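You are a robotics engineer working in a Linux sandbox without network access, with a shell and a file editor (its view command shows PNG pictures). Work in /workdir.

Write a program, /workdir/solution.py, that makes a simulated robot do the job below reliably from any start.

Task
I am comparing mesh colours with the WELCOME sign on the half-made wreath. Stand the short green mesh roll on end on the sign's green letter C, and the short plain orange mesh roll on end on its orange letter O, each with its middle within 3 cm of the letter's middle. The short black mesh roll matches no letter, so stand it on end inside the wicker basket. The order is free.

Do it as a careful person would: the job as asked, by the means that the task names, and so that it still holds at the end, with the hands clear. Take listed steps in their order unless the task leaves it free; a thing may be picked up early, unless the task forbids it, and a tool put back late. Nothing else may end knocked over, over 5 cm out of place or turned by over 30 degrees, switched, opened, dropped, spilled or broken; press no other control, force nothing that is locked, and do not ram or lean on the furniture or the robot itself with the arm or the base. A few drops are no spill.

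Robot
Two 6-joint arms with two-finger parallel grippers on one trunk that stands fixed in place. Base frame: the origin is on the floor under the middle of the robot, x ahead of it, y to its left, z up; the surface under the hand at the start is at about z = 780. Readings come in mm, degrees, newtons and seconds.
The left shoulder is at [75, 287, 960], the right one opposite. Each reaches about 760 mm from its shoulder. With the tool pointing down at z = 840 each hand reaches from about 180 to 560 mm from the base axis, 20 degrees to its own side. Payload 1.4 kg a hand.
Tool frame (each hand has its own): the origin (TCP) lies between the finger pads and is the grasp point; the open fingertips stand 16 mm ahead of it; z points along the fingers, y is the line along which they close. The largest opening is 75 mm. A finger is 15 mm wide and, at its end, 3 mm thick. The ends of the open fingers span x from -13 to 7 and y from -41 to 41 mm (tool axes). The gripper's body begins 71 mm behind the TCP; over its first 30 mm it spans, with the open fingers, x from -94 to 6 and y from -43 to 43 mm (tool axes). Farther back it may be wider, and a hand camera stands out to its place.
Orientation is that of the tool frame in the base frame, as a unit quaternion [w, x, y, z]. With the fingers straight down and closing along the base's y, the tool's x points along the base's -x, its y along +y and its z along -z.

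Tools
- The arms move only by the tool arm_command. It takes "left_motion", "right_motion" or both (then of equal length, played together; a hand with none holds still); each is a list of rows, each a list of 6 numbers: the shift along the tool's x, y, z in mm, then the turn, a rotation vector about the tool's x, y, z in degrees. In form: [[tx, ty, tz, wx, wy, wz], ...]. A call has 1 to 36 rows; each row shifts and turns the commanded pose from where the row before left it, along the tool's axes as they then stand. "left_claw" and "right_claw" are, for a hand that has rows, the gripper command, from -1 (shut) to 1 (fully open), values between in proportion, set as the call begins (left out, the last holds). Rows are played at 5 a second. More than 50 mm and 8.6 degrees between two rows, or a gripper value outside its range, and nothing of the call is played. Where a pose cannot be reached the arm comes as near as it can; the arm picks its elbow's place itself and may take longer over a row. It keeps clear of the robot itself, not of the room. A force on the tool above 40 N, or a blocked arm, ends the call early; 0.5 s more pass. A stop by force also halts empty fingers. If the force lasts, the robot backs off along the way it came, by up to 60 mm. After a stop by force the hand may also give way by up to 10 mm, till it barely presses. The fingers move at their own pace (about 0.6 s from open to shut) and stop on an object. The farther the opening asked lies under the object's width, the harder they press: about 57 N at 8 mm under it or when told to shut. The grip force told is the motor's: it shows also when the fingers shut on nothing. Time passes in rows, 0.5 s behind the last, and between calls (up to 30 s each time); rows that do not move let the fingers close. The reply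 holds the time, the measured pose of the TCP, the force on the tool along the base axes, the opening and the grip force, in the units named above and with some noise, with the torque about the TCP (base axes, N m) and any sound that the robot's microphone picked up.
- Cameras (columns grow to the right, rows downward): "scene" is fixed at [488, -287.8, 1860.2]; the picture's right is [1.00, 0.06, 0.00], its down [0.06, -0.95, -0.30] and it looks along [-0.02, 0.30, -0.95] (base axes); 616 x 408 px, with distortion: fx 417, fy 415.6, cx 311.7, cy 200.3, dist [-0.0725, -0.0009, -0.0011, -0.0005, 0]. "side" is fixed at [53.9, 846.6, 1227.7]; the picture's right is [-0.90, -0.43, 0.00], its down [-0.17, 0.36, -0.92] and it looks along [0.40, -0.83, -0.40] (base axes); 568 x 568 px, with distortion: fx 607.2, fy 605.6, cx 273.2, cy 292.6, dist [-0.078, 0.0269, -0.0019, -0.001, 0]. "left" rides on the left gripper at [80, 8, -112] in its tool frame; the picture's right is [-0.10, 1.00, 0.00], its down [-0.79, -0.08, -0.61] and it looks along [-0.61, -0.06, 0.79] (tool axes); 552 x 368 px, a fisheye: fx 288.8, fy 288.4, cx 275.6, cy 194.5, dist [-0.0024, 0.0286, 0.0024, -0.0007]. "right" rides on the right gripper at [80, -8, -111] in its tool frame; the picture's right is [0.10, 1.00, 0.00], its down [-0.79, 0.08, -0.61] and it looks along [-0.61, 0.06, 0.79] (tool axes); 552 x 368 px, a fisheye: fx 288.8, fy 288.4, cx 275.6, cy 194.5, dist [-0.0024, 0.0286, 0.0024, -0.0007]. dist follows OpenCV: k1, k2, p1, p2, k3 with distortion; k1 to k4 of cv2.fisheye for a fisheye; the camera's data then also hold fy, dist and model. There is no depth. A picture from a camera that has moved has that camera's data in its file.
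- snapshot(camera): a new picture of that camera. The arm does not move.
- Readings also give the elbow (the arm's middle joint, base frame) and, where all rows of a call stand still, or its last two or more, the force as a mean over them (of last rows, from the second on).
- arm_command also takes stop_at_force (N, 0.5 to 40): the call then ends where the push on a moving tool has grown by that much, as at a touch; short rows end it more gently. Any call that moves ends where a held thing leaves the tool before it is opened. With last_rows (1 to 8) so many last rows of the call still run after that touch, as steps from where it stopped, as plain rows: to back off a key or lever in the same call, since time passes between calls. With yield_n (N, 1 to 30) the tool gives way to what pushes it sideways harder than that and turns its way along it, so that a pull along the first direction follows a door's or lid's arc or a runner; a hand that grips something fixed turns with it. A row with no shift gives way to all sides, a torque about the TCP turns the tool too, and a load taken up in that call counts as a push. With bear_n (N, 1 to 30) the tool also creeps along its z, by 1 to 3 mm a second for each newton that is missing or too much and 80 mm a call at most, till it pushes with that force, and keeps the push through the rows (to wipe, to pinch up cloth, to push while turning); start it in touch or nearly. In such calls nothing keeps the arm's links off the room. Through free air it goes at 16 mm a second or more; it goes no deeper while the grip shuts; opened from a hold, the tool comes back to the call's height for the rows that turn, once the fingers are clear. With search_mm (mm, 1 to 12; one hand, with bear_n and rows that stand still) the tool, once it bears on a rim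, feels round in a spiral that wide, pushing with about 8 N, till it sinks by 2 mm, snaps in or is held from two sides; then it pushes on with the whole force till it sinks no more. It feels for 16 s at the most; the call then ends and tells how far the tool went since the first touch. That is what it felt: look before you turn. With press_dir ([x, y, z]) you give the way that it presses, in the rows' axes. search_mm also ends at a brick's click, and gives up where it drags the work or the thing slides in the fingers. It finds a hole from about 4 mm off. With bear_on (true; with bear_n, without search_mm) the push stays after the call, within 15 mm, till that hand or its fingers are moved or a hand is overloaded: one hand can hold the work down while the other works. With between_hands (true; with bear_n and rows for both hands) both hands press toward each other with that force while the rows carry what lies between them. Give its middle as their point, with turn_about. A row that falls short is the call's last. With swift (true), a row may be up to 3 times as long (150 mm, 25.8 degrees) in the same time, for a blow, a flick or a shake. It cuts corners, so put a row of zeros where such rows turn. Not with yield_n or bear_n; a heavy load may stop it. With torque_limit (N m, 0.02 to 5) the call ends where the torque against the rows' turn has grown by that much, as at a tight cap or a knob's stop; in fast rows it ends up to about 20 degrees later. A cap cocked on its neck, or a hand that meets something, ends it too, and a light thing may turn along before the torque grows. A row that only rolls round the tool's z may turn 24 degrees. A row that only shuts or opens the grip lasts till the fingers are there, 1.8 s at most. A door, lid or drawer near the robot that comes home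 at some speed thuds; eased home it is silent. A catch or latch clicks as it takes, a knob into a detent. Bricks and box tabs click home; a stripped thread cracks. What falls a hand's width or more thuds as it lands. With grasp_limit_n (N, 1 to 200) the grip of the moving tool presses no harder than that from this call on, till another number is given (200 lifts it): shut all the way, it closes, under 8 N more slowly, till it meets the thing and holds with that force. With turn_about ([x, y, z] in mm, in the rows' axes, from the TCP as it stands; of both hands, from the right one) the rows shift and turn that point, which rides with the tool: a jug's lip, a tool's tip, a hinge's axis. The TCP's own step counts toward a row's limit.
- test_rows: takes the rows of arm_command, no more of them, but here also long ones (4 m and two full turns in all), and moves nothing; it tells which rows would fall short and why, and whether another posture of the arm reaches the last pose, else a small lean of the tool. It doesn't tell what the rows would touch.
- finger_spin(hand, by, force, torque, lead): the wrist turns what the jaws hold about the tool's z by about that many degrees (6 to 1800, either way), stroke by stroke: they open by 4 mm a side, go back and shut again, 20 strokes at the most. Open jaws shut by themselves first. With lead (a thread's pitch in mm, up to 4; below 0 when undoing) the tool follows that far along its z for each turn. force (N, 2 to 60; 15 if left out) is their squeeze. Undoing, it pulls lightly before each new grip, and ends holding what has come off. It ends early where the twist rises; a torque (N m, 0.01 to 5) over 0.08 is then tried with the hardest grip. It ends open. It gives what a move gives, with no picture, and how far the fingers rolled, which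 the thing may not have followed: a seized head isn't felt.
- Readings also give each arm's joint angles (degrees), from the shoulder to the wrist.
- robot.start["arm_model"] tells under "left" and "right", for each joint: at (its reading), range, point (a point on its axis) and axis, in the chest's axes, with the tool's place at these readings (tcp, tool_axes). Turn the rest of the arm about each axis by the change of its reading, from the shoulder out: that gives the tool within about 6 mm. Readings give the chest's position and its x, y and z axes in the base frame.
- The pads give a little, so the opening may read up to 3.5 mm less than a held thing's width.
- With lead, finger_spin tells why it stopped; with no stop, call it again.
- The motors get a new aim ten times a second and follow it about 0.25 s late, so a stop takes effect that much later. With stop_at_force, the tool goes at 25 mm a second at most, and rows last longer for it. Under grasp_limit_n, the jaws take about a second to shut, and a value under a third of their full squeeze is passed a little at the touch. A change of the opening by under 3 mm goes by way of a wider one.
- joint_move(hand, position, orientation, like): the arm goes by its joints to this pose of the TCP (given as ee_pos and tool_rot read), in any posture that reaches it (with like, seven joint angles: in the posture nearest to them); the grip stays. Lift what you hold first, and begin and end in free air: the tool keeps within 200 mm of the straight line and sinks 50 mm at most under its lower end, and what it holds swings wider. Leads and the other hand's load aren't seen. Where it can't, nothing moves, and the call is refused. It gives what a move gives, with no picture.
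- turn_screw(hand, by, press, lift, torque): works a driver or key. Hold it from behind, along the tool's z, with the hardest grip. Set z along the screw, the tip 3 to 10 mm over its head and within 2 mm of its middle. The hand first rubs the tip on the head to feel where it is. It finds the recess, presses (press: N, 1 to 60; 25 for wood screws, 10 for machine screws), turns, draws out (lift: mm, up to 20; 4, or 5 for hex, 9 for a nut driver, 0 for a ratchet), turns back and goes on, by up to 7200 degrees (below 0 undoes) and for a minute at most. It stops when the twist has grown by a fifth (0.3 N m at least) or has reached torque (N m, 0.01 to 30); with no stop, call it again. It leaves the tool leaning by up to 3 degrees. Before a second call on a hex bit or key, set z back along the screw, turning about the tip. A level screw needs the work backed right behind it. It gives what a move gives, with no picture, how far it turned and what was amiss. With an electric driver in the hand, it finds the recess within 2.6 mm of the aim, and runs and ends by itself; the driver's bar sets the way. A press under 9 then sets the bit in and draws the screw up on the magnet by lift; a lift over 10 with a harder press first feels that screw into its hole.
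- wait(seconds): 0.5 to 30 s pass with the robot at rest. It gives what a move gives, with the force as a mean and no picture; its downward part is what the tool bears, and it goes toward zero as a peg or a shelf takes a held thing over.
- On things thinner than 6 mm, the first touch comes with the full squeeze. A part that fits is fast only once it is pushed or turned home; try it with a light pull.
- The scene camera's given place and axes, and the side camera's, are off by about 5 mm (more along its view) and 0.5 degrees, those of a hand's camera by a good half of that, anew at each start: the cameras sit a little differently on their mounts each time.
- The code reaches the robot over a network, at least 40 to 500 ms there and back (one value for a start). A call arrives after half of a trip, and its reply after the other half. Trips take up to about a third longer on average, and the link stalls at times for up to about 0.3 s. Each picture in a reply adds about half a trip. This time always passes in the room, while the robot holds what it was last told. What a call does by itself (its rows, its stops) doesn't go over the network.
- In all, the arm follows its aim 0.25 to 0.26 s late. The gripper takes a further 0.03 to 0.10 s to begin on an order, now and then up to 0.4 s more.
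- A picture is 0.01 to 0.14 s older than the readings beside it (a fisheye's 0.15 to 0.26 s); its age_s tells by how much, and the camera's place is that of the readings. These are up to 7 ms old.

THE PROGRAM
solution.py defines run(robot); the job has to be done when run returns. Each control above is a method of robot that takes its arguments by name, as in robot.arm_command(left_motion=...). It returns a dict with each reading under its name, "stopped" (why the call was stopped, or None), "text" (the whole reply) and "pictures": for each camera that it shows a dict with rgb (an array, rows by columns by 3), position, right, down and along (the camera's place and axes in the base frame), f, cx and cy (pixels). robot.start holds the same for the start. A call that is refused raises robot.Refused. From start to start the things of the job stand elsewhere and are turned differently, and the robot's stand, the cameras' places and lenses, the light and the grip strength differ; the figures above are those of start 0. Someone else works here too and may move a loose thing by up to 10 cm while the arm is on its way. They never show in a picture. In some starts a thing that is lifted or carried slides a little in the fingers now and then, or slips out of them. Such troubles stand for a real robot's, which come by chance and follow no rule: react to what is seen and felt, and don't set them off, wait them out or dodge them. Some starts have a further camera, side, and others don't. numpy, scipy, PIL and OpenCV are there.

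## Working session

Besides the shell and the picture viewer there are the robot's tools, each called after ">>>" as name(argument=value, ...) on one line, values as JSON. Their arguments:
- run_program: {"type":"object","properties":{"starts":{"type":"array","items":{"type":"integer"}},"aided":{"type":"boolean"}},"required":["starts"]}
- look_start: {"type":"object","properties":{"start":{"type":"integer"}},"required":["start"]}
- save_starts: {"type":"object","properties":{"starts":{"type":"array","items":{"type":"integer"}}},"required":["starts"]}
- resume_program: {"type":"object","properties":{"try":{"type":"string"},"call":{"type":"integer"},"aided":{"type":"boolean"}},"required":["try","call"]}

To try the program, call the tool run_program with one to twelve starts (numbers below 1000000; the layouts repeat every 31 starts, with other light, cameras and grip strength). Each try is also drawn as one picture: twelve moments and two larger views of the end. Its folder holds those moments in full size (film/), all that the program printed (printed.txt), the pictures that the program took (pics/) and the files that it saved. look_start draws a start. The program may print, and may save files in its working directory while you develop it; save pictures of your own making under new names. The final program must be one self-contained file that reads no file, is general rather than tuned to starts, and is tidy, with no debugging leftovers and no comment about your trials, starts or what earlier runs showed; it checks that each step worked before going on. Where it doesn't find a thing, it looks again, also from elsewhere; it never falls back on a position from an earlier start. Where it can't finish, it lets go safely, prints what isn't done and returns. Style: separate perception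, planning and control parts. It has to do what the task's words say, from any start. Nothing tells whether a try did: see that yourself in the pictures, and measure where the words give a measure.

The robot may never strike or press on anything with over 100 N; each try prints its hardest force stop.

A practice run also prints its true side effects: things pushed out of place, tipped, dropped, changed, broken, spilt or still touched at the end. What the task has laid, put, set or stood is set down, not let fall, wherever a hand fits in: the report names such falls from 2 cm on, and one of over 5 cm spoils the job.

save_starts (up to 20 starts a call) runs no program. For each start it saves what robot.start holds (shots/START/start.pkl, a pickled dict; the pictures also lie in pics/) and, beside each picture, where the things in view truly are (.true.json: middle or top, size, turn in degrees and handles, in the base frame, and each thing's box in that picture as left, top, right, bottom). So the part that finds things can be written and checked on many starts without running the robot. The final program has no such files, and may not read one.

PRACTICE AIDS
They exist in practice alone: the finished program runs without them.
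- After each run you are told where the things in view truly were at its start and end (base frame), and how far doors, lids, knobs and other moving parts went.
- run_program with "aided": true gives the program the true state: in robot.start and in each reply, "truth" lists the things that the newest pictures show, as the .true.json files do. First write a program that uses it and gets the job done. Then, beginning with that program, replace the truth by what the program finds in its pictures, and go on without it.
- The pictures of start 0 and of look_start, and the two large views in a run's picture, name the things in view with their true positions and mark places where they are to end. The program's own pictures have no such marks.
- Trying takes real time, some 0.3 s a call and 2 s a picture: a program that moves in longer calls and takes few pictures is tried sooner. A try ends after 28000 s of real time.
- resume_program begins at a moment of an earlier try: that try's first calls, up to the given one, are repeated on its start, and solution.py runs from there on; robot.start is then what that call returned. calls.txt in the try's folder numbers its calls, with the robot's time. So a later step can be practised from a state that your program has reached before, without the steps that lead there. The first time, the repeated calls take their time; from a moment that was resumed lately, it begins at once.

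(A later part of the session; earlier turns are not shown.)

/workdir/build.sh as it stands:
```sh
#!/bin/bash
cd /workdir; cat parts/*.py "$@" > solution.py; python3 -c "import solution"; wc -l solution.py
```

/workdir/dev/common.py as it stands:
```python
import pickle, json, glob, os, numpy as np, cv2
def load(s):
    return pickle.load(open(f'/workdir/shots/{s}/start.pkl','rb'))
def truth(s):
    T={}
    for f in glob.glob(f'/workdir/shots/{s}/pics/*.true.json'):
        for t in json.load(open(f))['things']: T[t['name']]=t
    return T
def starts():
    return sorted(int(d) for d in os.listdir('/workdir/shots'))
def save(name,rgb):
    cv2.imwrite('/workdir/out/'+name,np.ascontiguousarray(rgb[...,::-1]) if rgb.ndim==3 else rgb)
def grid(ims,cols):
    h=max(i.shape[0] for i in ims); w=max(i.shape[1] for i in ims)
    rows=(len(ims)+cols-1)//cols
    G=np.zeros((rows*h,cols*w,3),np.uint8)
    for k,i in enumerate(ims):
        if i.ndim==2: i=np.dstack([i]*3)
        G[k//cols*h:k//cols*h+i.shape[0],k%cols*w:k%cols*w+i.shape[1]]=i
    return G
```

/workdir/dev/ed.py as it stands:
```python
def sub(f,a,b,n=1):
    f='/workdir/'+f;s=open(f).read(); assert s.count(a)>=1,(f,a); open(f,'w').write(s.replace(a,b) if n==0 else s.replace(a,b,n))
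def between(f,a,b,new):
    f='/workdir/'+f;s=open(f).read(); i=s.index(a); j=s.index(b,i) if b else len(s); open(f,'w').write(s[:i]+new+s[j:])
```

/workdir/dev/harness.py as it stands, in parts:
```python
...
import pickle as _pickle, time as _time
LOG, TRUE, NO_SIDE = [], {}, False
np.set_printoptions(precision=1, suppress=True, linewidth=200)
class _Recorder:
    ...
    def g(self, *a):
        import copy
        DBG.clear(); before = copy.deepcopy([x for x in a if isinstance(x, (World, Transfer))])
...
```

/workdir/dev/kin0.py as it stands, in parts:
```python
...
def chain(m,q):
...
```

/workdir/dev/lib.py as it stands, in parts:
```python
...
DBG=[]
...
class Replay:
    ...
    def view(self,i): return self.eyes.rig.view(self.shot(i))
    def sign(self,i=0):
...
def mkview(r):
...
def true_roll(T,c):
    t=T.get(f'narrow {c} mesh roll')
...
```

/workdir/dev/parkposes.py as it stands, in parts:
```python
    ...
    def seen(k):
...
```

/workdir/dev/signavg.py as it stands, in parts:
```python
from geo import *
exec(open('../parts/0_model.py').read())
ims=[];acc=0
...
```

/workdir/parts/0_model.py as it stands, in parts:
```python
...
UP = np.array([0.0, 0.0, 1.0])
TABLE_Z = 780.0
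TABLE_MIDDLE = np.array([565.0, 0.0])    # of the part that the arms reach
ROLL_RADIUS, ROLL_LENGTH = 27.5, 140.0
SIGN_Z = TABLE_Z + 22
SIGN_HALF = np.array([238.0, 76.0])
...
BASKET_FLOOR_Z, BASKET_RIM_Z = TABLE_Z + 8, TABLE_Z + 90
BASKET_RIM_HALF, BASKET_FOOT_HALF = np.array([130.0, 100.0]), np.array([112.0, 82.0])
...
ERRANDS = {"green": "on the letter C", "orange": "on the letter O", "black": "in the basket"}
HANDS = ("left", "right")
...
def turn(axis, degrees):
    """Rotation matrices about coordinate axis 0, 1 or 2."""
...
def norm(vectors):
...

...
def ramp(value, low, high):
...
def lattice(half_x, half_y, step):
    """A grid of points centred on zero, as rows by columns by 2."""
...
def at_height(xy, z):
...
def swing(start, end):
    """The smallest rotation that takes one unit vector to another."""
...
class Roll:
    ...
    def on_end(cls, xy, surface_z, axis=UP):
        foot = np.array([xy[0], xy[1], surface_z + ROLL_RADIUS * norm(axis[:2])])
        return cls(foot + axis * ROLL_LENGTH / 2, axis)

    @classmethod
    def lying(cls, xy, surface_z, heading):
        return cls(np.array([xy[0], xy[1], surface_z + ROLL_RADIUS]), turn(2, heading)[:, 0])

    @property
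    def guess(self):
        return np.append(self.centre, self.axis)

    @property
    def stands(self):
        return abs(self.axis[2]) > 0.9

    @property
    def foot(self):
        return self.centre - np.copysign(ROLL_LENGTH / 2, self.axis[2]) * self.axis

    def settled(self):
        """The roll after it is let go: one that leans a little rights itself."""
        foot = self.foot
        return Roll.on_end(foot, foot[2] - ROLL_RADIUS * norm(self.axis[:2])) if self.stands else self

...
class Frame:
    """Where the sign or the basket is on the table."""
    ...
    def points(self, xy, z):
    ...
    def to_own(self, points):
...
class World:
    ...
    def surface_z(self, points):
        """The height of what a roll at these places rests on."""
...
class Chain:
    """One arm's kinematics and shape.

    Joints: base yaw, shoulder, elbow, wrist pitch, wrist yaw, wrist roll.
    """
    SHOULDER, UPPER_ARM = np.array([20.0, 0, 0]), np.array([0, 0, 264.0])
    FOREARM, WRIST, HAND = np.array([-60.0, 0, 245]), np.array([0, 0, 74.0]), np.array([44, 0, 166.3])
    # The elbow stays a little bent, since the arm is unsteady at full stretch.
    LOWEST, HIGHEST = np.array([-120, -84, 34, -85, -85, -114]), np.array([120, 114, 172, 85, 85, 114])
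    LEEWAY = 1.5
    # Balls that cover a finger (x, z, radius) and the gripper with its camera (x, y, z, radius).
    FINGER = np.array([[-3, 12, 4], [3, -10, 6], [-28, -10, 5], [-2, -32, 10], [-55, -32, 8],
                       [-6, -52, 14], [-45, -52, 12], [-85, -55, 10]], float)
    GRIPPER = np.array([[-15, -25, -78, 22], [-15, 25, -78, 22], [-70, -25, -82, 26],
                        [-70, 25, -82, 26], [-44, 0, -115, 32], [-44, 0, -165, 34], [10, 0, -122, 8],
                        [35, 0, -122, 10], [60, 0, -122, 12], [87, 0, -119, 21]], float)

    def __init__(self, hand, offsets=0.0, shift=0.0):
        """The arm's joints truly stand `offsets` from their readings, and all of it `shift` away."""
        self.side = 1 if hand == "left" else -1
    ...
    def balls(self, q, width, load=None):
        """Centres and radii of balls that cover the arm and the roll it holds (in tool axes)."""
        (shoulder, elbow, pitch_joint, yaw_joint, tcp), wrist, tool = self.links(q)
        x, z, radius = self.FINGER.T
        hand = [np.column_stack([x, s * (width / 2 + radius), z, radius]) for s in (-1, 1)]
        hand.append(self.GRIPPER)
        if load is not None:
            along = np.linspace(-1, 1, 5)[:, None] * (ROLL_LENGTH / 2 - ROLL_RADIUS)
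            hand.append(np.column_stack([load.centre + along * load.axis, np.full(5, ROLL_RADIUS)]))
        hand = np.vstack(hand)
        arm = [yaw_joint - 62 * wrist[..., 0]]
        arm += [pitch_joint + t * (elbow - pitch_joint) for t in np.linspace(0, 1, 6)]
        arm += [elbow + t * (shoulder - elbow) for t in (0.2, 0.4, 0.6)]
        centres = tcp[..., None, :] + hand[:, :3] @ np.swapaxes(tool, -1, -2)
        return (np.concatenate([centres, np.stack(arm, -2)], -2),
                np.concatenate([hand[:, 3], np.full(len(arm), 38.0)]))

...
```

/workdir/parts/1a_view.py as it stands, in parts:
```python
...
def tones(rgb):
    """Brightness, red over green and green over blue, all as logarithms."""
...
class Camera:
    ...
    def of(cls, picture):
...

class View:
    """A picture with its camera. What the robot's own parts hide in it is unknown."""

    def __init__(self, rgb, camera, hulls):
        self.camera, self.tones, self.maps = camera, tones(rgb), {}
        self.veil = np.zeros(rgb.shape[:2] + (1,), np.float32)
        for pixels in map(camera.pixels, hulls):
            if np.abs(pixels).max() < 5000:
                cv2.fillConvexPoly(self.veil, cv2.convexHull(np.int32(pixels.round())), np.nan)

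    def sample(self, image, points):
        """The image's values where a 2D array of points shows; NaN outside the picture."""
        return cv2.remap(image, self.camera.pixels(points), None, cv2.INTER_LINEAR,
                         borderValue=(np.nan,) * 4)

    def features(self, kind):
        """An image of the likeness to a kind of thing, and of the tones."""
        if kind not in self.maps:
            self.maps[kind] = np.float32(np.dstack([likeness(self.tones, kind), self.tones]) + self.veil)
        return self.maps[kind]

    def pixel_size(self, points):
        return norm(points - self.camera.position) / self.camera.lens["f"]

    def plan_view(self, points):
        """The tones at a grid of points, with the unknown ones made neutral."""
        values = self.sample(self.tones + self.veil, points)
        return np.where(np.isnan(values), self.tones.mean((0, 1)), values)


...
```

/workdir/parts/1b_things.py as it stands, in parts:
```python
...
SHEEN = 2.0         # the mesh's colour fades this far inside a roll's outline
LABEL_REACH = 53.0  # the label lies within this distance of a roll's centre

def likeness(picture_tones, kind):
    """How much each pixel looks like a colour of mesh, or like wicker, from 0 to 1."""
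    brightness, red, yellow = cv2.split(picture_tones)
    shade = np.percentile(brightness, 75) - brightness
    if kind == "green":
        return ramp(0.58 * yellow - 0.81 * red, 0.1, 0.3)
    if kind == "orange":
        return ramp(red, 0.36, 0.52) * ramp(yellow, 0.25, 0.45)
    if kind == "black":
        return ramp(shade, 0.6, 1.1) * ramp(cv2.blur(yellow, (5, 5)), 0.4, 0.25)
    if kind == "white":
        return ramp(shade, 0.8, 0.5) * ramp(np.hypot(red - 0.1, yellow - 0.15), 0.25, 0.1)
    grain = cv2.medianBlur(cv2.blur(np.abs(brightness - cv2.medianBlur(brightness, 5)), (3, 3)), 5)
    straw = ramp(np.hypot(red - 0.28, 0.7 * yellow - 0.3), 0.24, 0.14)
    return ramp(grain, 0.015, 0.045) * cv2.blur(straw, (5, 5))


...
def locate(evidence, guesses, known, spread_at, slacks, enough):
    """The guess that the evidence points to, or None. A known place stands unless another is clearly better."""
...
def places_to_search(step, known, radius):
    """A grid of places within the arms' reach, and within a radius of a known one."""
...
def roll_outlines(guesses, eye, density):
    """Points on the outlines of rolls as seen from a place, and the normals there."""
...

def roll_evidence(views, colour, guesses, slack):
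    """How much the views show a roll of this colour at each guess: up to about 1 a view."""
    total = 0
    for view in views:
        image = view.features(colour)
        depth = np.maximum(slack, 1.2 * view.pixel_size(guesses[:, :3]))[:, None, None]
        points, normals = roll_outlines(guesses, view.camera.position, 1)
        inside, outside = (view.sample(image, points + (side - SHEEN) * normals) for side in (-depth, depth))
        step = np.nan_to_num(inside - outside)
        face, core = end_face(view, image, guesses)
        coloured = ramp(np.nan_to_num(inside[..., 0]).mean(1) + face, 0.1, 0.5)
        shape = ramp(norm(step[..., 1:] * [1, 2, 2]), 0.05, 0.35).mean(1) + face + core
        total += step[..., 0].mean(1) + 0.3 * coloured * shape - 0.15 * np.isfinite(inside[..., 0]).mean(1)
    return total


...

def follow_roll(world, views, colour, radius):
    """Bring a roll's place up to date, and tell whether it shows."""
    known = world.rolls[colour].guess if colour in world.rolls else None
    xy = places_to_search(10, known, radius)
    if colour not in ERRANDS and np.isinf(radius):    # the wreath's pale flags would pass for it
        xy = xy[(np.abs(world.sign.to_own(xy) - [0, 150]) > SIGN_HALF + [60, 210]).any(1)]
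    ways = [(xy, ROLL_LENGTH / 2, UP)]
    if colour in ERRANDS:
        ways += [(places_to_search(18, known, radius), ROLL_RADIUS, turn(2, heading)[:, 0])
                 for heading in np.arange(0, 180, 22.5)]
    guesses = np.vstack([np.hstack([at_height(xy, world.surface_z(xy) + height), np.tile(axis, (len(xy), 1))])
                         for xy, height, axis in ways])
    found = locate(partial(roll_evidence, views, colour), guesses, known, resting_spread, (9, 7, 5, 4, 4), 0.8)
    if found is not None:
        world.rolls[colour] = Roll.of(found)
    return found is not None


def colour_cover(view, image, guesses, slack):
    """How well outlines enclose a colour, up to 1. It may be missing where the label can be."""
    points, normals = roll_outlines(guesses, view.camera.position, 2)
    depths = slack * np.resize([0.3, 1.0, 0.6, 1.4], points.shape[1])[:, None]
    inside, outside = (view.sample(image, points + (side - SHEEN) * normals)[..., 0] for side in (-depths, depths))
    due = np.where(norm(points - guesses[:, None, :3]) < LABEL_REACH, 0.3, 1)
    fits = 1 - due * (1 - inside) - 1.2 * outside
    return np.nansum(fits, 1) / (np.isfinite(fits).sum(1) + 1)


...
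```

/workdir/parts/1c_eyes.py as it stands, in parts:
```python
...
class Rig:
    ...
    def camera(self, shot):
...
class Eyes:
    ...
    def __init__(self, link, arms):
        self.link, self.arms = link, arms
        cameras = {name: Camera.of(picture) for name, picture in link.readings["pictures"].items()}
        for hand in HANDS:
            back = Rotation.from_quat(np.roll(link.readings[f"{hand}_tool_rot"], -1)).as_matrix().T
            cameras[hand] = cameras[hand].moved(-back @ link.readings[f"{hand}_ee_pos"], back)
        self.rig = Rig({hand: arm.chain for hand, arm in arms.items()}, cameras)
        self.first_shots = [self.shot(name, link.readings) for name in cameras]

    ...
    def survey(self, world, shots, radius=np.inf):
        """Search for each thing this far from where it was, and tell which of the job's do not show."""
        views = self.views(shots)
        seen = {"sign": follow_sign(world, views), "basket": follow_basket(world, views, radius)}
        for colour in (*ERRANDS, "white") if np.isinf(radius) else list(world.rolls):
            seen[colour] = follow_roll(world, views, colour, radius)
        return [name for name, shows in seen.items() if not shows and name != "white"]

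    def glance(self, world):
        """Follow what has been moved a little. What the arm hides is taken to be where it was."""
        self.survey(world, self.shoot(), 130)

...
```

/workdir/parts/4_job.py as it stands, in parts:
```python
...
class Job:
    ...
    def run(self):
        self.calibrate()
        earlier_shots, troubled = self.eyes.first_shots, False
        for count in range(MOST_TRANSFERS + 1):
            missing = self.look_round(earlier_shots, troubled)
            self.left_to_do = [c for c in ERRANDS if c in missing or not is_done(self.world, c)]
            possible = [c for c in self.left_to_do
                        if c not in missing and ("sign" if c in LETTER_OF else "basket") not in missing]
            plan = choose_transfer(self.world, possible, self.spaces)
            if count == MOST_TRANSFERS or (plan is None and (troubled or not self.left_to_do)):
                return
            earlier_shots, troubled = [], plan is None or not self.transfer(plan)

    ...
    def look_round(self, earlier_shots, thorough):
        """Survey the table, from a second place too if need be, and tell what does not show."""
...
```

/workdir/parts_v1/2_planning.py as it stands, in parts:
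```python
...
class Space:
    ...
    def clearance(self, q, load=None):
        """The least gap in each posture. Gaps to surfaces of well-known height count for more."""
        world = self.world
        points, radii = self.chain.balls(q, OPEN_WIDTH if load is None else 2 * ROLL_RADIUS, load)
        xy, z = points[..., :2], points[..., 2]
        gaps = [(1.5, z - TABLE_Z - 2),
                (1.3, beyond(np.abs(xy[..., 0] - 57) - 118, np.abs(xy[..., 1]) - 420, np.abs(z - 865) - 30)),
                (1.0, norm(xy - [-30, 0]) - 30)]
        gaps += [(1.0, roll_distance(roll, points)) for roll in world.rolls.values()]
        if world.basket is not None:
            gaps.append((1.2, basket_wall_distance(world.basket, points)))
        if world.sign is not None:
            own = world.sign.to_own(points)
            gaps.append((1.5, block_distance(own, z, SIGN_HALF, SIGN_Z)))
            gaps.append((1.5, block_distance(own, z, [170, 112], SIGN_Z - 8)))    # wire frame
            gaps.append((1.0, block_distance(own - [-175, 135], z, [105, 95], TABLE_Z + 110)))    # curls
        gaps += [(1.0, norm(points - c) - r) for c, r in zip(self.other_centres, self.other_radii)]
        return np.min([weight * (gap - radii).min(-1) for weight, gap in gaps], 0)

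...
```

View /workdir/out/sv.png

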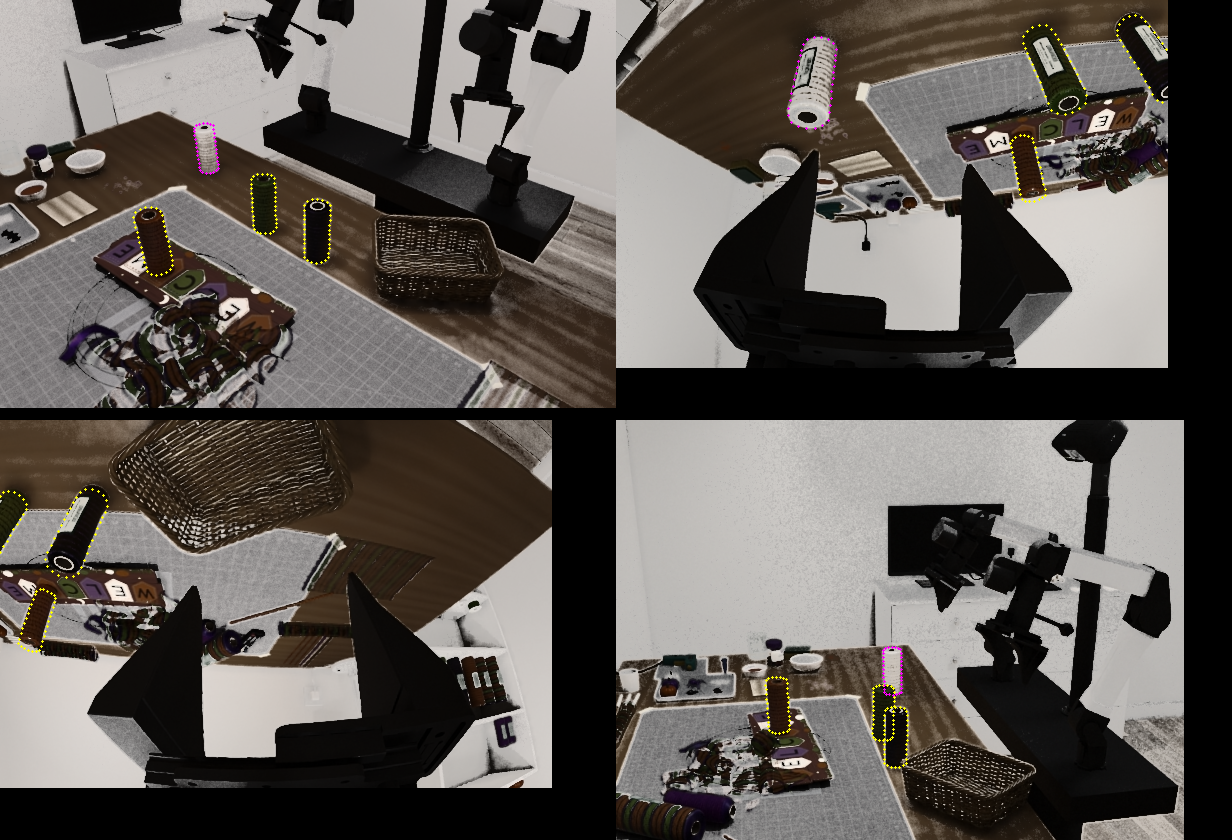

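```bash
cd /workdir/dev && python3 - <<'E'
from ed import *
f='parts/1a_view.py'
between(f,'class View:','    def sample','''class View:
    """A picture with its camera. What lies behind the given hulls in it is unknown."""

    def __init__(self, rgb, camera, hulls, veil=0):
        self.rgb, self.camera, self.tones, self.maps = rgb, camera, tones(rgb), {}
        self.veil = np.zeros(rgb.shape[:2] + (1,), np.float32) + veil
        for pixels in map(camera.pixels, hulls):
            if np.abs(pixels).max() < 5000:
                cv2.fillConvexPoly(self.veil, cv2.convexHull(np.int32(pixels.round())), np.nan)

    def without(self, hulls):
        return View(self.rgb, self.camera, hulls, self.veil)

''')
f='parts/1b_things.py'
sub(f,'''def roll_evidence(views, colour, guesses, slack):
    """How much the views show a roll of this colour at each guess: up to about 1 a view."""''','''def roll_evidence(views, colour, guesses, slack, strictness=0):
    """How much the views show a roll of this colour at each guess: up to about 1 a view.

    With strictness, another colour inside the outline counts against a guess.
    """''')
sub(f,'''np.isfinite(inside[..., 0]).mean(1)
''','''np.isfinite(inside[..., 0]).mean(1)
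        total -= strictness * np.nan_to_num(1 - inside[..., 0]).mean(1) ** 2
''')
between(f,'def follow_roll','def colour_cover','''def resting_guesses(world, xy, axis):
    height = ROLL_LENGTH / 2 if axis[2] else ROLL_RADIUS
    return np.hstack([at_height(xy, world.surface_z(xy) + height), np.tile(axis, (len(xy), 1))])


def follow_roll(world, views, colour, radius):
    """Bring the place of one of the job's rolls up to date, standing or lying, and tell whether it shows."""
    known = world.rolls[colour].guess if colour in world.rolls else None
    guesses = [resting_guesses(world, places_to_search(10, known, radius), UP)]
    guesses += [resting_guesses(world, places_to_search(18, known, radius), turn(2, heading)[:, 0])
                for heading in np.arange(0, 180, 22.5)]
    found = locate(partial(roll_evidence, views, colour), np.vstack(guesses), known, resting_spread, ROLL_SLACKS, 0.8)
    if found is not None:
        world.rolls[colour] = Roll.of(found)
    return found is not None


def follow_white_roll(world, views):
    """Likewise for the roll that is only in the way. Pale parts of other things would pass for it."""
    known = world.rolls["white"].guess if "white" in world.rolls else None
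    hulls = [roll.hull for colour, roll in world.rolls.items() if colour != "white"]
    xy = places_to_search(10, known, 130)
    xy = xy[(np.abs(world.sign.to_own(xy) - [0, 150]) > SIGN_HALF + [60, 210]).any(1)]
    if world.basket is not None:
        hulls.append(np.vstack([world.basket.points(CORNERS * BASKET_FOOT_HALF, TABLE_Z),
                                world.basket.points(CORNERS * BASKET_RIM_HALF, BASKET_RIM_Z)]))
    evidence = partial(roll_evidence, [view.without(hulls) for view in views], "white", strictness=STRICT)
    found = locate(evidence, resting_guesses(world, xy, UP), known, resting_spread, ROLL_SLACKS, 0.5)
    if found is not None:
        world.rolls["white"] = Roll.of(found)


''')
sub(f,"LABEL_REACH = 53.0","ROLL_SLACKS = (9, 7, 5, 4, 4)\nLABEL_REACH = 53.0")
f='parts/0_model.py'
sub(f,"TABLE_Z = 780.0","CORNERS = np.array([[1, -1], [-1, -1], [-1, 1], [1, 1]])\nTABLE_Z = 780.0")
sub(f,"    def settled",'''    @property
    def hull(self):
        """Points whose convex hull covers the roll."""
        rim = (ROLL_RADIUS + 3) * turn(2, np.arange(0, 360, 30.0))[:, :, 0] @ swing(UP, self.axis).T
        return np.vstack([self.centre + rim + end * ROLL_LENGTH / 2 * self.axis for end in (-1, 1)])

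    def settled''')
E
cat > t_white.py <<'E'
from lib import *
import lib
from multiprocessing import Pool
cv2.setNumThreads(1)
F=pickle.load(open('/workdir/out/first.pkl','rb'))
def one(k):
    f=F[k];o=f['run'][4:]
    tw=true_roll(f['true'],'white').centre
    for st,sel in [(0.7,lambda r:r['tag'] in('first','look_round')),(0.7,lambda r:r['tag'] in('first','look_round') and r['name']!='side'),(0.7,lambda r:r['tag']!='calibrate' and r['name']!='side')]:
        lib.STRICT=st
        w=f['world'];W=World(Frame(**w['sign']),Frame(**w['basket']),{c:Roll(**r) for c,r in w['rolls'].items() if c!='white'})
        follow_white_roll(W,[mkview(r) for r in f['views'] if sel(r)])
        c=[(norm(g[:2]-tw[:2]),s) for g,s in DBG[-1]]
        o+='   true %4.1f false %4.1f'%(max([s for d,s in c if d<35]+[-9]),max([s for d,s in c if d>=35]+[-9]))
    return o+' %s'%tw[:2]
print('\n'.join(Pool(2).map(one,range(len(F)))))
E
time python3 t_white.py
```

```text
start76   true  2.3 false  1.5   true  1.9 false  1.6   true  2.7 false  1.2 [ 332. -350.]
start77   true  1.5 false  1.9   true -9.0 false  1.8   true -9.0 false  1.8 [ 354. -400.]
start115   true  1.5 false  1.0   true  1.2 false  0.6   true  1.7 false  0.8 [ 367. -550.]
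start116   true  3.5 false  1.1   true  3.5 false  1.3   true  3.8 false  1.1 [ 335. -296.]
start120   true  2.1 false  0.8   true  1.9 false  1.0   true  2.1 false  1.1 [ 385. -258.]
start122   true  4.7 false  1.7   true  4.6 false  2.1   true  5.5 false  2.6 [ 435. -208.]
start132   true  3.3 false  1.1   true  2.4 false  0.8   true  3.2 false  0.8 [ 385. -451.]
start134   true  2.4 false  0.5   true  1.2 false  0.4   true  2.3 false  0.4 [ 435. -662.]
start137   true  3.5 false  1.3   true  3.9 false  1.4   true  4.4 false  1.6 [ 385. -300.]
start150   true  3.1 false  1.2   true  2.2 false  1.0   true  2.3 false  1.0 [ 367. -450.]
start200   true  3.4 false  0.9   true  3.4 false  1.1   true  4.2 false  1.3 [ 332. -350.]
start201   true  2.8 false  2.6   true  2.0 false  2.1   true  2.3 false  1.8 [ 354. -400.]
start202   true  3.7 false  1.3   true  3.5 false  1.2   true  4.5 false  1.1 [ 381. -550.]
start203   true  4.0 false  1.3   true  3.2 false  1.8   true  4.3 false  2.3 [ 385. -542.]
start204   true  3.4 false  1.2   true  2.9 false  1.8   true  3.5 false  1.6 [ 385. -514.]
start205   true  2.2 false  1.1   true  1.6 false  1.0   true  2.5 false  1.4 [ 385. -703.]
start206   true  1.9 false  1.4   true  1.2 false  1.4   true  1.8 false  1.4 [ 313. -500.]
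start207   true  3.3 false  0.6   true  3.0 false  1.5   true  3.8 false  2.3 [ 386. -550.]
start208   true -9.0 false  1.0   true -9.0 false  1.3   true  2.0 false  1.1 [ 367. -550.]
start209   true  3.9 false  1.3   true  3.9 false  1.0   true  4.4 false  1.7 [ 335. -296.]
start210   true  1.4 false  1.4   true  1.4 false  1.3   true  1.8 false  1.5 [ 385. -808.]
start211   true  2.1 false  0.8   true  1.6 false  0.9   true  2.5 false  1.3 [ 385. -432.]
real	1m50.048s
user	3m17.372s
sys	0m1.309s
```

```bash
cd /workdir/dev && cat > w2.py <<'E'
from lib import *
import lib
lib.STRICT=.7
F=pickle.load(open('/workdir/out/first.pkl','rb'));ims=[]
for f in F:
    if f['run'].split('start')[1] not in sys.argv[1:]: continue
    w=f['world'];W=World(Frame(**w['sign']),Frame(**w['basket']),{c:Roll(**r) for c,r in w['rolls'].items() if c!='white'})
    V=[mkview(r) for r in f['views'] if r['tag'] in('first','look_round')]
    follow_white_roll(W,V);tw=true_roll(f['true'],'white')
    fal=max([x for x in DBG[-1] if norm(x[0][:2]-tw.centre[:2])>35],key=lambda x:x[1]);print(f['run'],fal,W.sign.origin)
    for r in (tw,Roll.of(fal[0])):
      for v in V:
        p=r.centre;u=v.camera.pixels(p);h=int(110/v.pixel_size(p))
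        M=np.float32([[h/80,0,u[0]-h],[0,h/80,u[1]-h]]);im=v.rgb.copy()
        im=cv2.warpAffine(im,M,(160,160),flags=cv2.WARP_INVERSE_MAP|cv2.INTER_LINEAR)
        for q in v.camera.pixels(roll_outlines(r.guess[None],v.camera.position,1)[0][0]):
            if abs(q).max()<3000: cv2.circle(im,tuple(np.int32((q-u)*80/h+80).tolist()),1,(255,0,255),-1)
        cv2.putText(im,'%.2f'%roll_evidence([v],'white',r.guess[None],4)[0],(2,12),0,.45,(0,255,255));ims.append(im)
save('lk.png',grid(ims,8))
E
python3 w2.py 77 201 208
```

```text
014_start77 (array([552.9,  31. , 853.1,  -0. ,  -0. ,   1. ]), np.float64(1.9390147456140947)) [761.9 -31.6]
016_start201 (array([ 328.5, -368. ,  836.4,    0. ,    0. ,    1. ]), np.float64(2.5532627974843)) [760.  -31.6]
016_start208 (array([255.4, 422.2, 854.2,   0. ,  -0. ,   1. ]), np.float64(1.0184547242018505)) [ 812.9 -178.8]
```

View /workdir/out/lk.png

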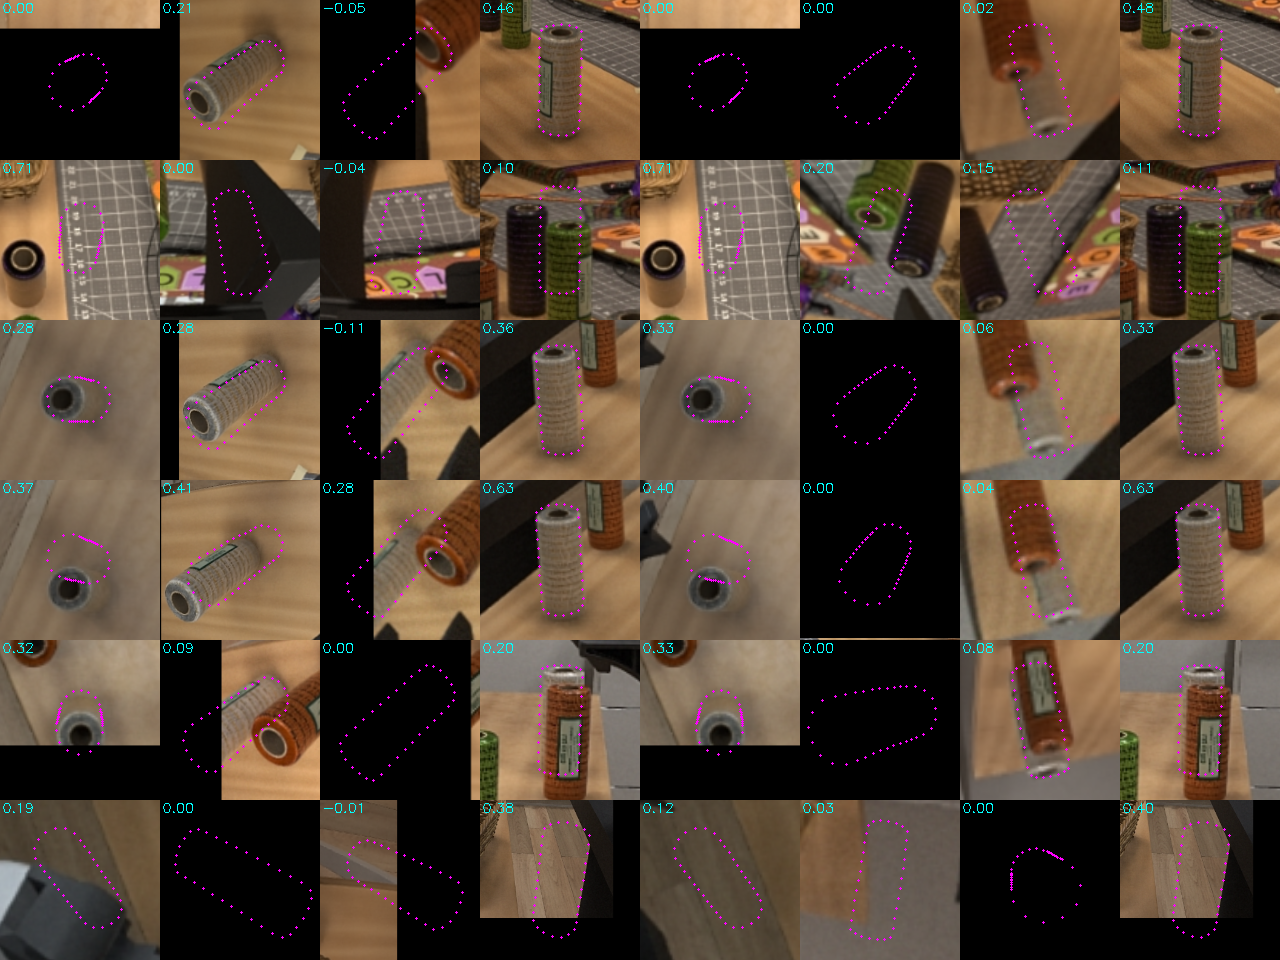

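```bash
cd /workdir/dev && cat > t_white2.py <<'E'
from lib import *
from multiprocessing import Pool
cv2.setNumThreads(1)
F=pickle.load(open('/workdir/out/first.pkl','rb'))
LO=0.5
if len(sys.argv)>1: exec(sys.argv[1])
def tops(views,xy):
    r=norm(lattice(25,25,2.5))
    pattern=np.float32(ramp(r,10,15))
    mask=np.float32(r<24)
    pattern=(pattern-pattern[mask>0].mean())*mask;pattern/=np.linalg.norm(pattern)
    out=[]
    for v in views:
        im=v.sample(v.tones+v.veil,at_height(xy,TABLE_Z+ROLL_LENGTH))[...,0]
        hid=cv2.filter2D(np.float32(np.isnan(im)),-1,mask)>0.5;im=np.nan_to_num(im)
        var=cv2.filter2D(im*im,-1,mask)-cv2.filter2D(im,-1,mask)**2/mask.sum()
        ncc=cv2.filter2D(im,-1,pattern)/np.sqrt(np.abs(var)+mask.sum()*0.1**2)*~hid
        out.append(cv2.dilate(ncc,np.ones((7,7),np.uint8)))
    return np.array(out)
def one(k):
    f=F[k];o=f['run'][4:]
    tw=true_roll(f['true'],'white').centre
    w=f['world'];W=World(Frame(**w['sign']),Frame(**w['basket']),{c:Roll(**r) for c,r in w['rolls'].items() if c!='white'})
    xy=lattice(380,900,2.5)+TABLE_MIDDLE
    Rr=[r for r in f['views'] if r['name'] in HANDS or r['tag']=='look_round']
    t=time.time();M=tops([mkview(r).without([x.hull for x in W.rolls.values()]) for r in Rr],xy);t=time.time()-t
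    d=norm(xy-tw[:2])
    for sel in [lambda r:r['tag'] in('first','look_round') and r['name']!='side',lambda r:r['name']!='side']:
        S=ramp(M[[sel(r) for r in Rr]],LO,.9).sum(0)
        o+='  true %4.1f false %4.1f'%(S[d<20].max(),S[d>40].max())
    return o+' %s '%xy[d>40][S[d>40].argmax()]+' '.join('%2.0f'%(100*m[d<15].max()) for m in M)+' maxfalse %.2f'%M[:,d>40].max()
print('\n'.join(Pool(2).map(one,range(len(F)))))
E
time python3 t_white2.py
```

```text
start76  true  2.5 false  1.3  true  3.5 false  1.7 [ 710. -105.] 76  0  0  0 -0 89  0  0 -0 -0 89  0 84 85 maxfalse 0.87
start77  true  1.7 false  0.9  true  1.7 false  1.6 [ 722.5 -140. ] 91 -0  0  0 -0  0  9  0 -0 -0  0 -0 78 90 maxfalse 0.81
start115  true  0.9 false  0.9  true  1.6 false  1.6 [ 720. -415.] 14  0 -0 -0 -0  0 77  0  0  0 87 -0 64 82 maxfalse 0.78
start116  true  2.7 false  1.6  true  3.6 false  1.8 [ 672.5 -105. ] 88  0  0  0  0 88  0  0 -0  0 92 15 79 81 maxfalse 0.84
start120  true  2.7 false  1.3  true  2.7 false  2.1 [ 727.5 -107.5] 88 -0 -0  0  0  0  0  0  0  0 27 86 84 74 maxfalse 0.84
start122  true  2.9 false  0.9  true  3.9 false  1.7 [ 752.5   35. ] 39  0  0  0  0 91 -0 -0 -0  0 91 90 84 20 maxfalse 0.81
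start132  true  1.9 false  1.1  true  2.7 false  1.7 [ 727.5 -142.5] 59  0  0 -0  0  0 80  0  0  0 90  0 79 88 maxfalse 0.84
start134  true  0.7 false  1.2  true  1.2 false  2.0 [ 757.5 -245. ] -0  0 -0 29  0 -0 78  0  0 -0 76 -0  0 18 maxfalse 0.82
start137  true  2.8 false  1.3  true  3.8 false  2.0 [ 742.5 -112.5] 91 -0  0 -0  0 92  0 -0  0  0 93 -0 83 81 maxfalse 0.86
start150  true  2.2 false  1.2  true  2.4 false  1.8 [ 652.5 -182.5] 88 -0 -0  0  0  0 60 -0  0 -0 88  0 81 87 maxfalse 0.83
start200  true  2.5 false  1.2  true  3.5 false  1.5 [ 732.5 -107.5] 87  0  0 -0 -0 88 -0  0  0 -0 93  0 74 -0 maxfalse 0.85
start201  true  1.8 false  1.1  true  1.8 false  2.0 [ 722.5 -140. ] 83  0  0  0  0 -0 -0  0  0 -0 91 -0 68 91 maxfalse 0.82
start202  true  2.6 false  1.0  true  3.4 false  1.7 [ 712.5 -257.5] 89  0  0  0  0  0 79 -0  0  0 91  0 77 84 maxfalse 0.81
start203  true  2.3 false  1.2  true  2.3 false  2.1 [ 730. -175.] 86  0  0 -0  0  0 26  0  0 -0 89  0 70 86 maxfalse 0.84
start204  true  1.0 false  1.0  true  1.0 false  1.7 [ 717.5 -130. ] -0  0  0  0  0 -0 -0 -0  0 -0 90  0  0 85 maxfalse 0.83
start205  true  0.1 false  0.8  true  1.0 false  1.2 [ 702.5 -280. ] 55 -0  0 11 -0  0 86 -0  0  0  0 -0 35 63 maxfalse 0.83
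start206  true  0.1 false  1.3  true  0.1 false  1.7 [ 680. -405.] 35  0 -0  0  0 54 -0  0 -0 -0 -0 -0 25 78 maxfalse 0.89
start207  true  1.3 false  1.1  true  1.7 false  1.8 [ 757.5 -240. ] 25  0  0  0  0 -0 78  0  0 -0 91  0 65 84 maxfalse 0.82
start208  true  0.6 false  1.3  true  1.3 false  1.8 [ 740.  -237.5]  0 -0  0  0 -0 -0 78 -0  0  0 19  0 75 87 maxfalse 0.86
start209  true  2.8 false  1.0  true  3.8 false  1.8 [ 700. -120.] 90  0  0 -0 -0 88  0 -0  0 -0 88 24 86 76 maxfalse 0.85
start210  true  0.8 false  1.2  true  1.1 false  1.3 [ 687.5 -340. ] 84  0  0 16 35  0 60 -0  0  0  0  0  9  0 maxfalse 0.85
start211  true  1.6 false  1.2  true  3.1 false  1.7 [ 735. -110.] 87  0  0  0  0 84 78  0 -0 -0  0  0 77 81 maxfalse 0.86
real	0m15.901s
user	0m27.705s
sys	0m1.752s
```

```bash
cd /workdir/dev && python3 - <<'E'
from ed import *
f='parts/1b_things.py'
sub(f,'''def roll_evidence(views, colour, guesses, slack, strictness=0):
    """How much the views show a roll of this colour at each guess: up to about 1 a view.

    With strictness, another colour inside the outline counts against a guess.
    """''','''def roll_evidence(views, colour, guesses, slack):
    """How much the views show a roll of this colour at each guess: up to about 1 a view."""''')
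sub(f,'''        total -= strictness * np.nan_to_num(1 - inside[..., 0]).mean(1) ** 2
''','')
sub(f,'''    if kind == "white":
        return ramp(shade, 0.8, 0.5) * ramp(np.hypot(red - 0.1, yellow - 0.15), 0.25, 0.1)
''','')
between(f,'def follow_white_roll','def colour_cover','''def core_evidence(view, xy):
    """How much the view shows the dark hole in a standing roll's top over a fine grid, up to 1."""
    radius = norm(lattice(25, 25, 2.5))
    disc, pattern = np.float32(radius < 24), np.float32(ramp(radius, 10, 15))
    pattern = disc * (pattern - pattern[radius < 24].mean())
    image = view.sample(view.tones + view.veil, at_height(xy, TABLE_Z + ROLL_LENGTH))[..., 0]
    hidden, image = np.float32(np.isnan(image)), np.nan_to_num(image)
    hidden, mean, square = (cv2.filter2D(part, -1, disc / disc.sum()) for part in (hidden, image, image ** 2))
    contrast = np.sqrt((square - mean ** 2 + 0.01) * disc.sum() * (pattern ** 2).sum())
    match = cv2.filter2D(image, -1, pattern) / contrast * (hidden < 0.002)
    return cv2.blur(cv2.dilate(ramp(match, 0.55, 0.85), np.ones((9, 9))), (5, 5))


def follow_spare_roll(world, views):
    """Bring up to date the place of the white roll, which is only in the way."""
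    hulls = [roll.hull for colour, roll in world.rolls.items() if colour != "white"]
    hulls.append(world.sign.points(CORNERS * SIGN_HALF, SIGN_Z))
    xy = lattice(340, 900, 2.5) + TABLE_MIDDLE
    if "white" in world.rolls:
        xy = lattice(130, 130, 2.5) + world.rolls["white"].centre[:2]
    scores = sum(core_evidence(view.without(hulls), xy) for view in views)
    scores *= (np.abs(world.sign.to_own(xy) - [0, 150]) > SIGN_HALF + [60, 210]).any(-1)    # off the wreath
    old_score = scores[tuple(np.array(scores.shape) // 2)] * ("white" in world.rolls)
    DBG.append([(xy, scores.max()), (scores, old_score)])
    if scores.max() > 0.6 + 2 * old_score:
        world.rolls["white"] = Roll.on_end(xy.reshape(-1, 2)[scores.argmax()], TABLE_Z)


''')
f='parts/1c_eyes.py'
between(f,'        for colour in (*ERRANDS, "white") if','    def glance','''        for colour in ERRANDS:
            if np.isinf(radius) or colour in world.rolls:
                seen[colour] = follow_roll(world, views, colour, radius)
        follow_spare_roll(world, views)
        return [name for name, shows in seen.items() if not shows]

''')
E
cat > t_white.py <<'E'
from lib import *
from multiprocessing import Pool
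cv2.setNumThreads(1)
F=pickle.load(open('/workdir/out/first.pkl','rb'))
def one(k):
    f=F[k];o=f['run'][4:]
    tw=true_roll(f['true'],'white').centre
    for sel in [lambda r:r['tag'] in('first','look_round'),lambda r:r['tag'] in('first','look_round') and r['name']!='side',lambda r:r['name'] in HANDS or r['tag']=='look_round']:
        w=f['world'];W=World(Frame(**w['sign']),Frame(**w['basket']),{c:Roll(**r) for c,r in w['rolls'].items() if c!='white'})
        follow_spare_roll(W,[mkview(r) for r in f['views'] if sel(r)])
        xy,S=DBG[-1][0][0],DBG[-1][1][0];d=norm(xy-tw[:2])
        o+='   true %4.1f false %4.1f %4d %4d'%(S[d<25].max(),S[d>40].max(),*xy[d>40][S[d>40].argmax()])
    return o+' %s'%(W.rolls['white'].centre-tw if 'white' in W.rolls else None)
print('\n'.join(Pool(2).map(one,range(len(F)))))
E
time python3 t_white.py
```

```text
start76   true  4.5 false  1.9  857  797   true  3.5 false  1.9  857  797   true  4.5 false  1.4  727 -445 [-4.5 -2.5  0. ]
start77   true  3.8 false  1.2  612 -335   true  1.8 false  0.8  730 -482   true  2.8 false  1.2  730 -485 [-9.   2.5  0. ]
start115   true  2.8 false  1.1  707 -602   true  2.0 false  1.0  482 -647   true  2.6 false  1.1  775 -555 [ 0.5  2.5  0. ]
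start116   true  5.7 false  1.9  840  805   true  3.8 false  1.9  840  805   true  4.6 false  1.5  670 -292 [-10.   -1.5   0. ]
start120   true  3.6 false  1.0  900 -270   true  3.0 false  0.9  900 -270   true  3.6 false  1.3  742 -450 [-2.5 -2.   0. ]
start122   true  4.0 false  1.1  402 -275   true  4.0 false  0.9  765 -320   true  4.0 false  1.5  765 -320 [ 2.5 -4.5  0. ]
start132   true  4.9 false  0.9  857  635   true  2.9 false  0.9  857  635   true  3.8 false  1.3  732 -480 [-2.5  3.5  0. ]
start134   true  1.5 false  0.7  415 -697   true  1.5 false  0.7  415 -697   true  1.3 false  1.2  700 -385 [ -5.  -10.5   0. ]
start137   true  4.4 false  1.3  817 -815   true  3.9 false  1.3  817 -815   true  4.0 false  1.4  752 -452 [ 2.5  2.5  0. ]
start150   true  5.4 false  1.0  865 -442   true  3.4 false  0.7  357 -610   true  3.5 false  0.8  712 -475 [-2.  5.  0.]
start200   true  3.6 false  1.9  875  795   true  3.6 false  1.9  875  795   true  3.6 false  1.0  780 -427 [ 3.  -2.5  0. ]
start201   true  5.0 false  0.7  732 -480   true  3.1 false  0.7  732 -480   true  3.0 false  1.2  732 -482 [-9.  5.  0.]
start202   true  4.7 false  0.6  627 -495   true  3.7 false  0.5  695 -405   true  4.5 false  1.1  700 -422 [-1.  0.  0.]
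start203   true  5.3 false  2.0  875  687   true  3.3 false  2.0  875  687   true  3.4 false  1.0  900  350 [ 5.  7.  0.]
start204   true  3.8 false  1.9  870  737   true  2.0 false  1.9  870  737   true  2.0 false  1.3  732 -480 [-7.5  9.   0. ]
start205   true  0.5 false  1.6  865  500   true  0.0 false  1.6  865  500   true  1.3 false  0.9  470  615 [-5.   0.5  0. ]
start206   true  0.8 false  1.8  615 -120   true  0.6 false  0.8  712 -537   true  0.8 false  1.1  765 -530 [452. -30.   0.]
start207   true  3.9 false  0.7  812 -562   true  2.2 false  0.6  700  362   true  2.7 false  1.0  815 -567 [-3.5 -5.   0. ]
start208   true  2.7 false  0.9  632 -410   true  0.7 false  0.5  685  362   true  2.4 false  1.2  695 -377 [-7.   2.5  0. ]
start209   true  5.6 false  1.6  482 -172   true  4.0 false  0.8  685 -447   true  4.7 false  1.1  660 -297 [-15.   -1.5   0. ]
start210   true  1.0 false  1.0  467  592   true  1.0 false  1.0  467  592   true  1.1 false  1.0  467  592 [-17.5  -7.    0. ]
start211   true  2.6 false  1.7  617   -5   true  1.7 false  0.8  747 -455   true  4.3 false  1.4  745 -452 [ 0. -3.  0.]
real	0m35.239s
user	0m59.344s
sys	0m4.567s
```

```bash
cd /workdir/dev && python3 - <<'E'
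from ed import *
f='parts/1b_things.py'
between(f,'def follow_spare_roll','def colour_cover','''def follow_spare_roll(world, views):
    """Bring up to date the place of the white roll, which matters only as it is in the way to the sign."""
    known = world.rolls.get("white")
    hulls = [roll.hull for roll in world.without("white").rolls.values()]
    hulls.append(world.sign.points(CORNERS * SIGN_HALF, SIGN_Z))
    xy = lattice(130, 130, 2.5) + known.centre[:2] if known else lattice(340, 900, 2.5) + TABLE_MIDDLE
    scores = sum(core_evidence(view.without(hulls), xy) for view in views)
    scores *= xy[..., 0] < world.sign.origin[0] - 160
    enough = 1.2 + 1.5 * scores[len(xy) // 2, len(xy) // 2] if known else 0.6
    DBG.append([(xy, scores.max()), (scores, enough)])
    if scores.max() > enough:
        world.rolls["white"] = Roll.on_end(xy.reshape(-1, 2)[scores.argmax()], TABLE_Z)


''')
sub('parts/1c_eyes.py',"for name in cameras]","for name in HANDS]")
sub('parts/4_job.py',"self.look_round(earlier_shots, troubled)","self.look_round(earlier_shots, troubled or count == 0)")
E
cd ..; ./build.sh dev/harness.py; python3 - <<'E'
import pickle
L=pickle.load(open('/workdir/runs/016_start206/log.pkl','rb'))
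for r in L:
    if 'out of reach' in r.get('text',''): print(r['text'][-700:]); print(len(r['args']['right_motion']))
E
```

```text
1695 solution.py
int angles: [-23.6, -21.6, 0.0, 93.5, 76.0, 56.3, -67.4]
left_elbow: [-11.0, 269.1, 1205.0]
right_ee_pos: [283.2, -274.2, 926.1]
right_tool_rot: [0.312, -0.083, 0.946, 0.022]
right_contact_force: [4.4, 2.1, 2.2]
right_moment: [0.0, -0.06, -0.07]
right_gripper_width: 54.1
right_grasp_force: 59.9
right_joint angles: [5.8, -35.5, 0.0, 145.9, 33.1, 88.1, -3.5]
right_elbow: [-72.0, -314.1, 1174.9]
right hand out of reach, approached as far as the arm can: row 9 (row 9: the arm would meet the robot's body; short by 21.0 mm and 6.0 degrees)
right joints allow a turn about the tool's z of: [0.0, -120.0]
chest position: [0.2, 0.0, 960.0]
chest axes: [[1.0, 0.0, 0.0], [0.0, 1.0, 0.0], [0.0, 0.0, 1.0]]
33
```

```bash
cd /workdir/dev && python3 - <<'E'
from ed import *
sub('parts/2_planning.py',"                (1.0, norm(xy - [-30, 0]) - 30)]","                (1.0, norm(xy - [-30, 0]) - 30),\n                (1.5, np.where(radii < Chain.ARM_RADIUS, norm(xy - self.chain.base[:2]) - 60, np.inf))]")
sub('parts/0_model.py',"np.full(len(arm), 38.0)","np.full(len(arm), self.ARM_RADIUS)")
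sub('parts/0_model.py',"    LEEWAY = 1.5\n","    LEEWAY = 1.5\n    ARM_RADIUS = 38.0\n")
sub('dev/harness.py',"NO_SIDE = [], {}, False","NO_SIDE = [], {}, True")
E
cd ..; ./build.sh dev/harness.py
```

```text
1697 solution.py
```

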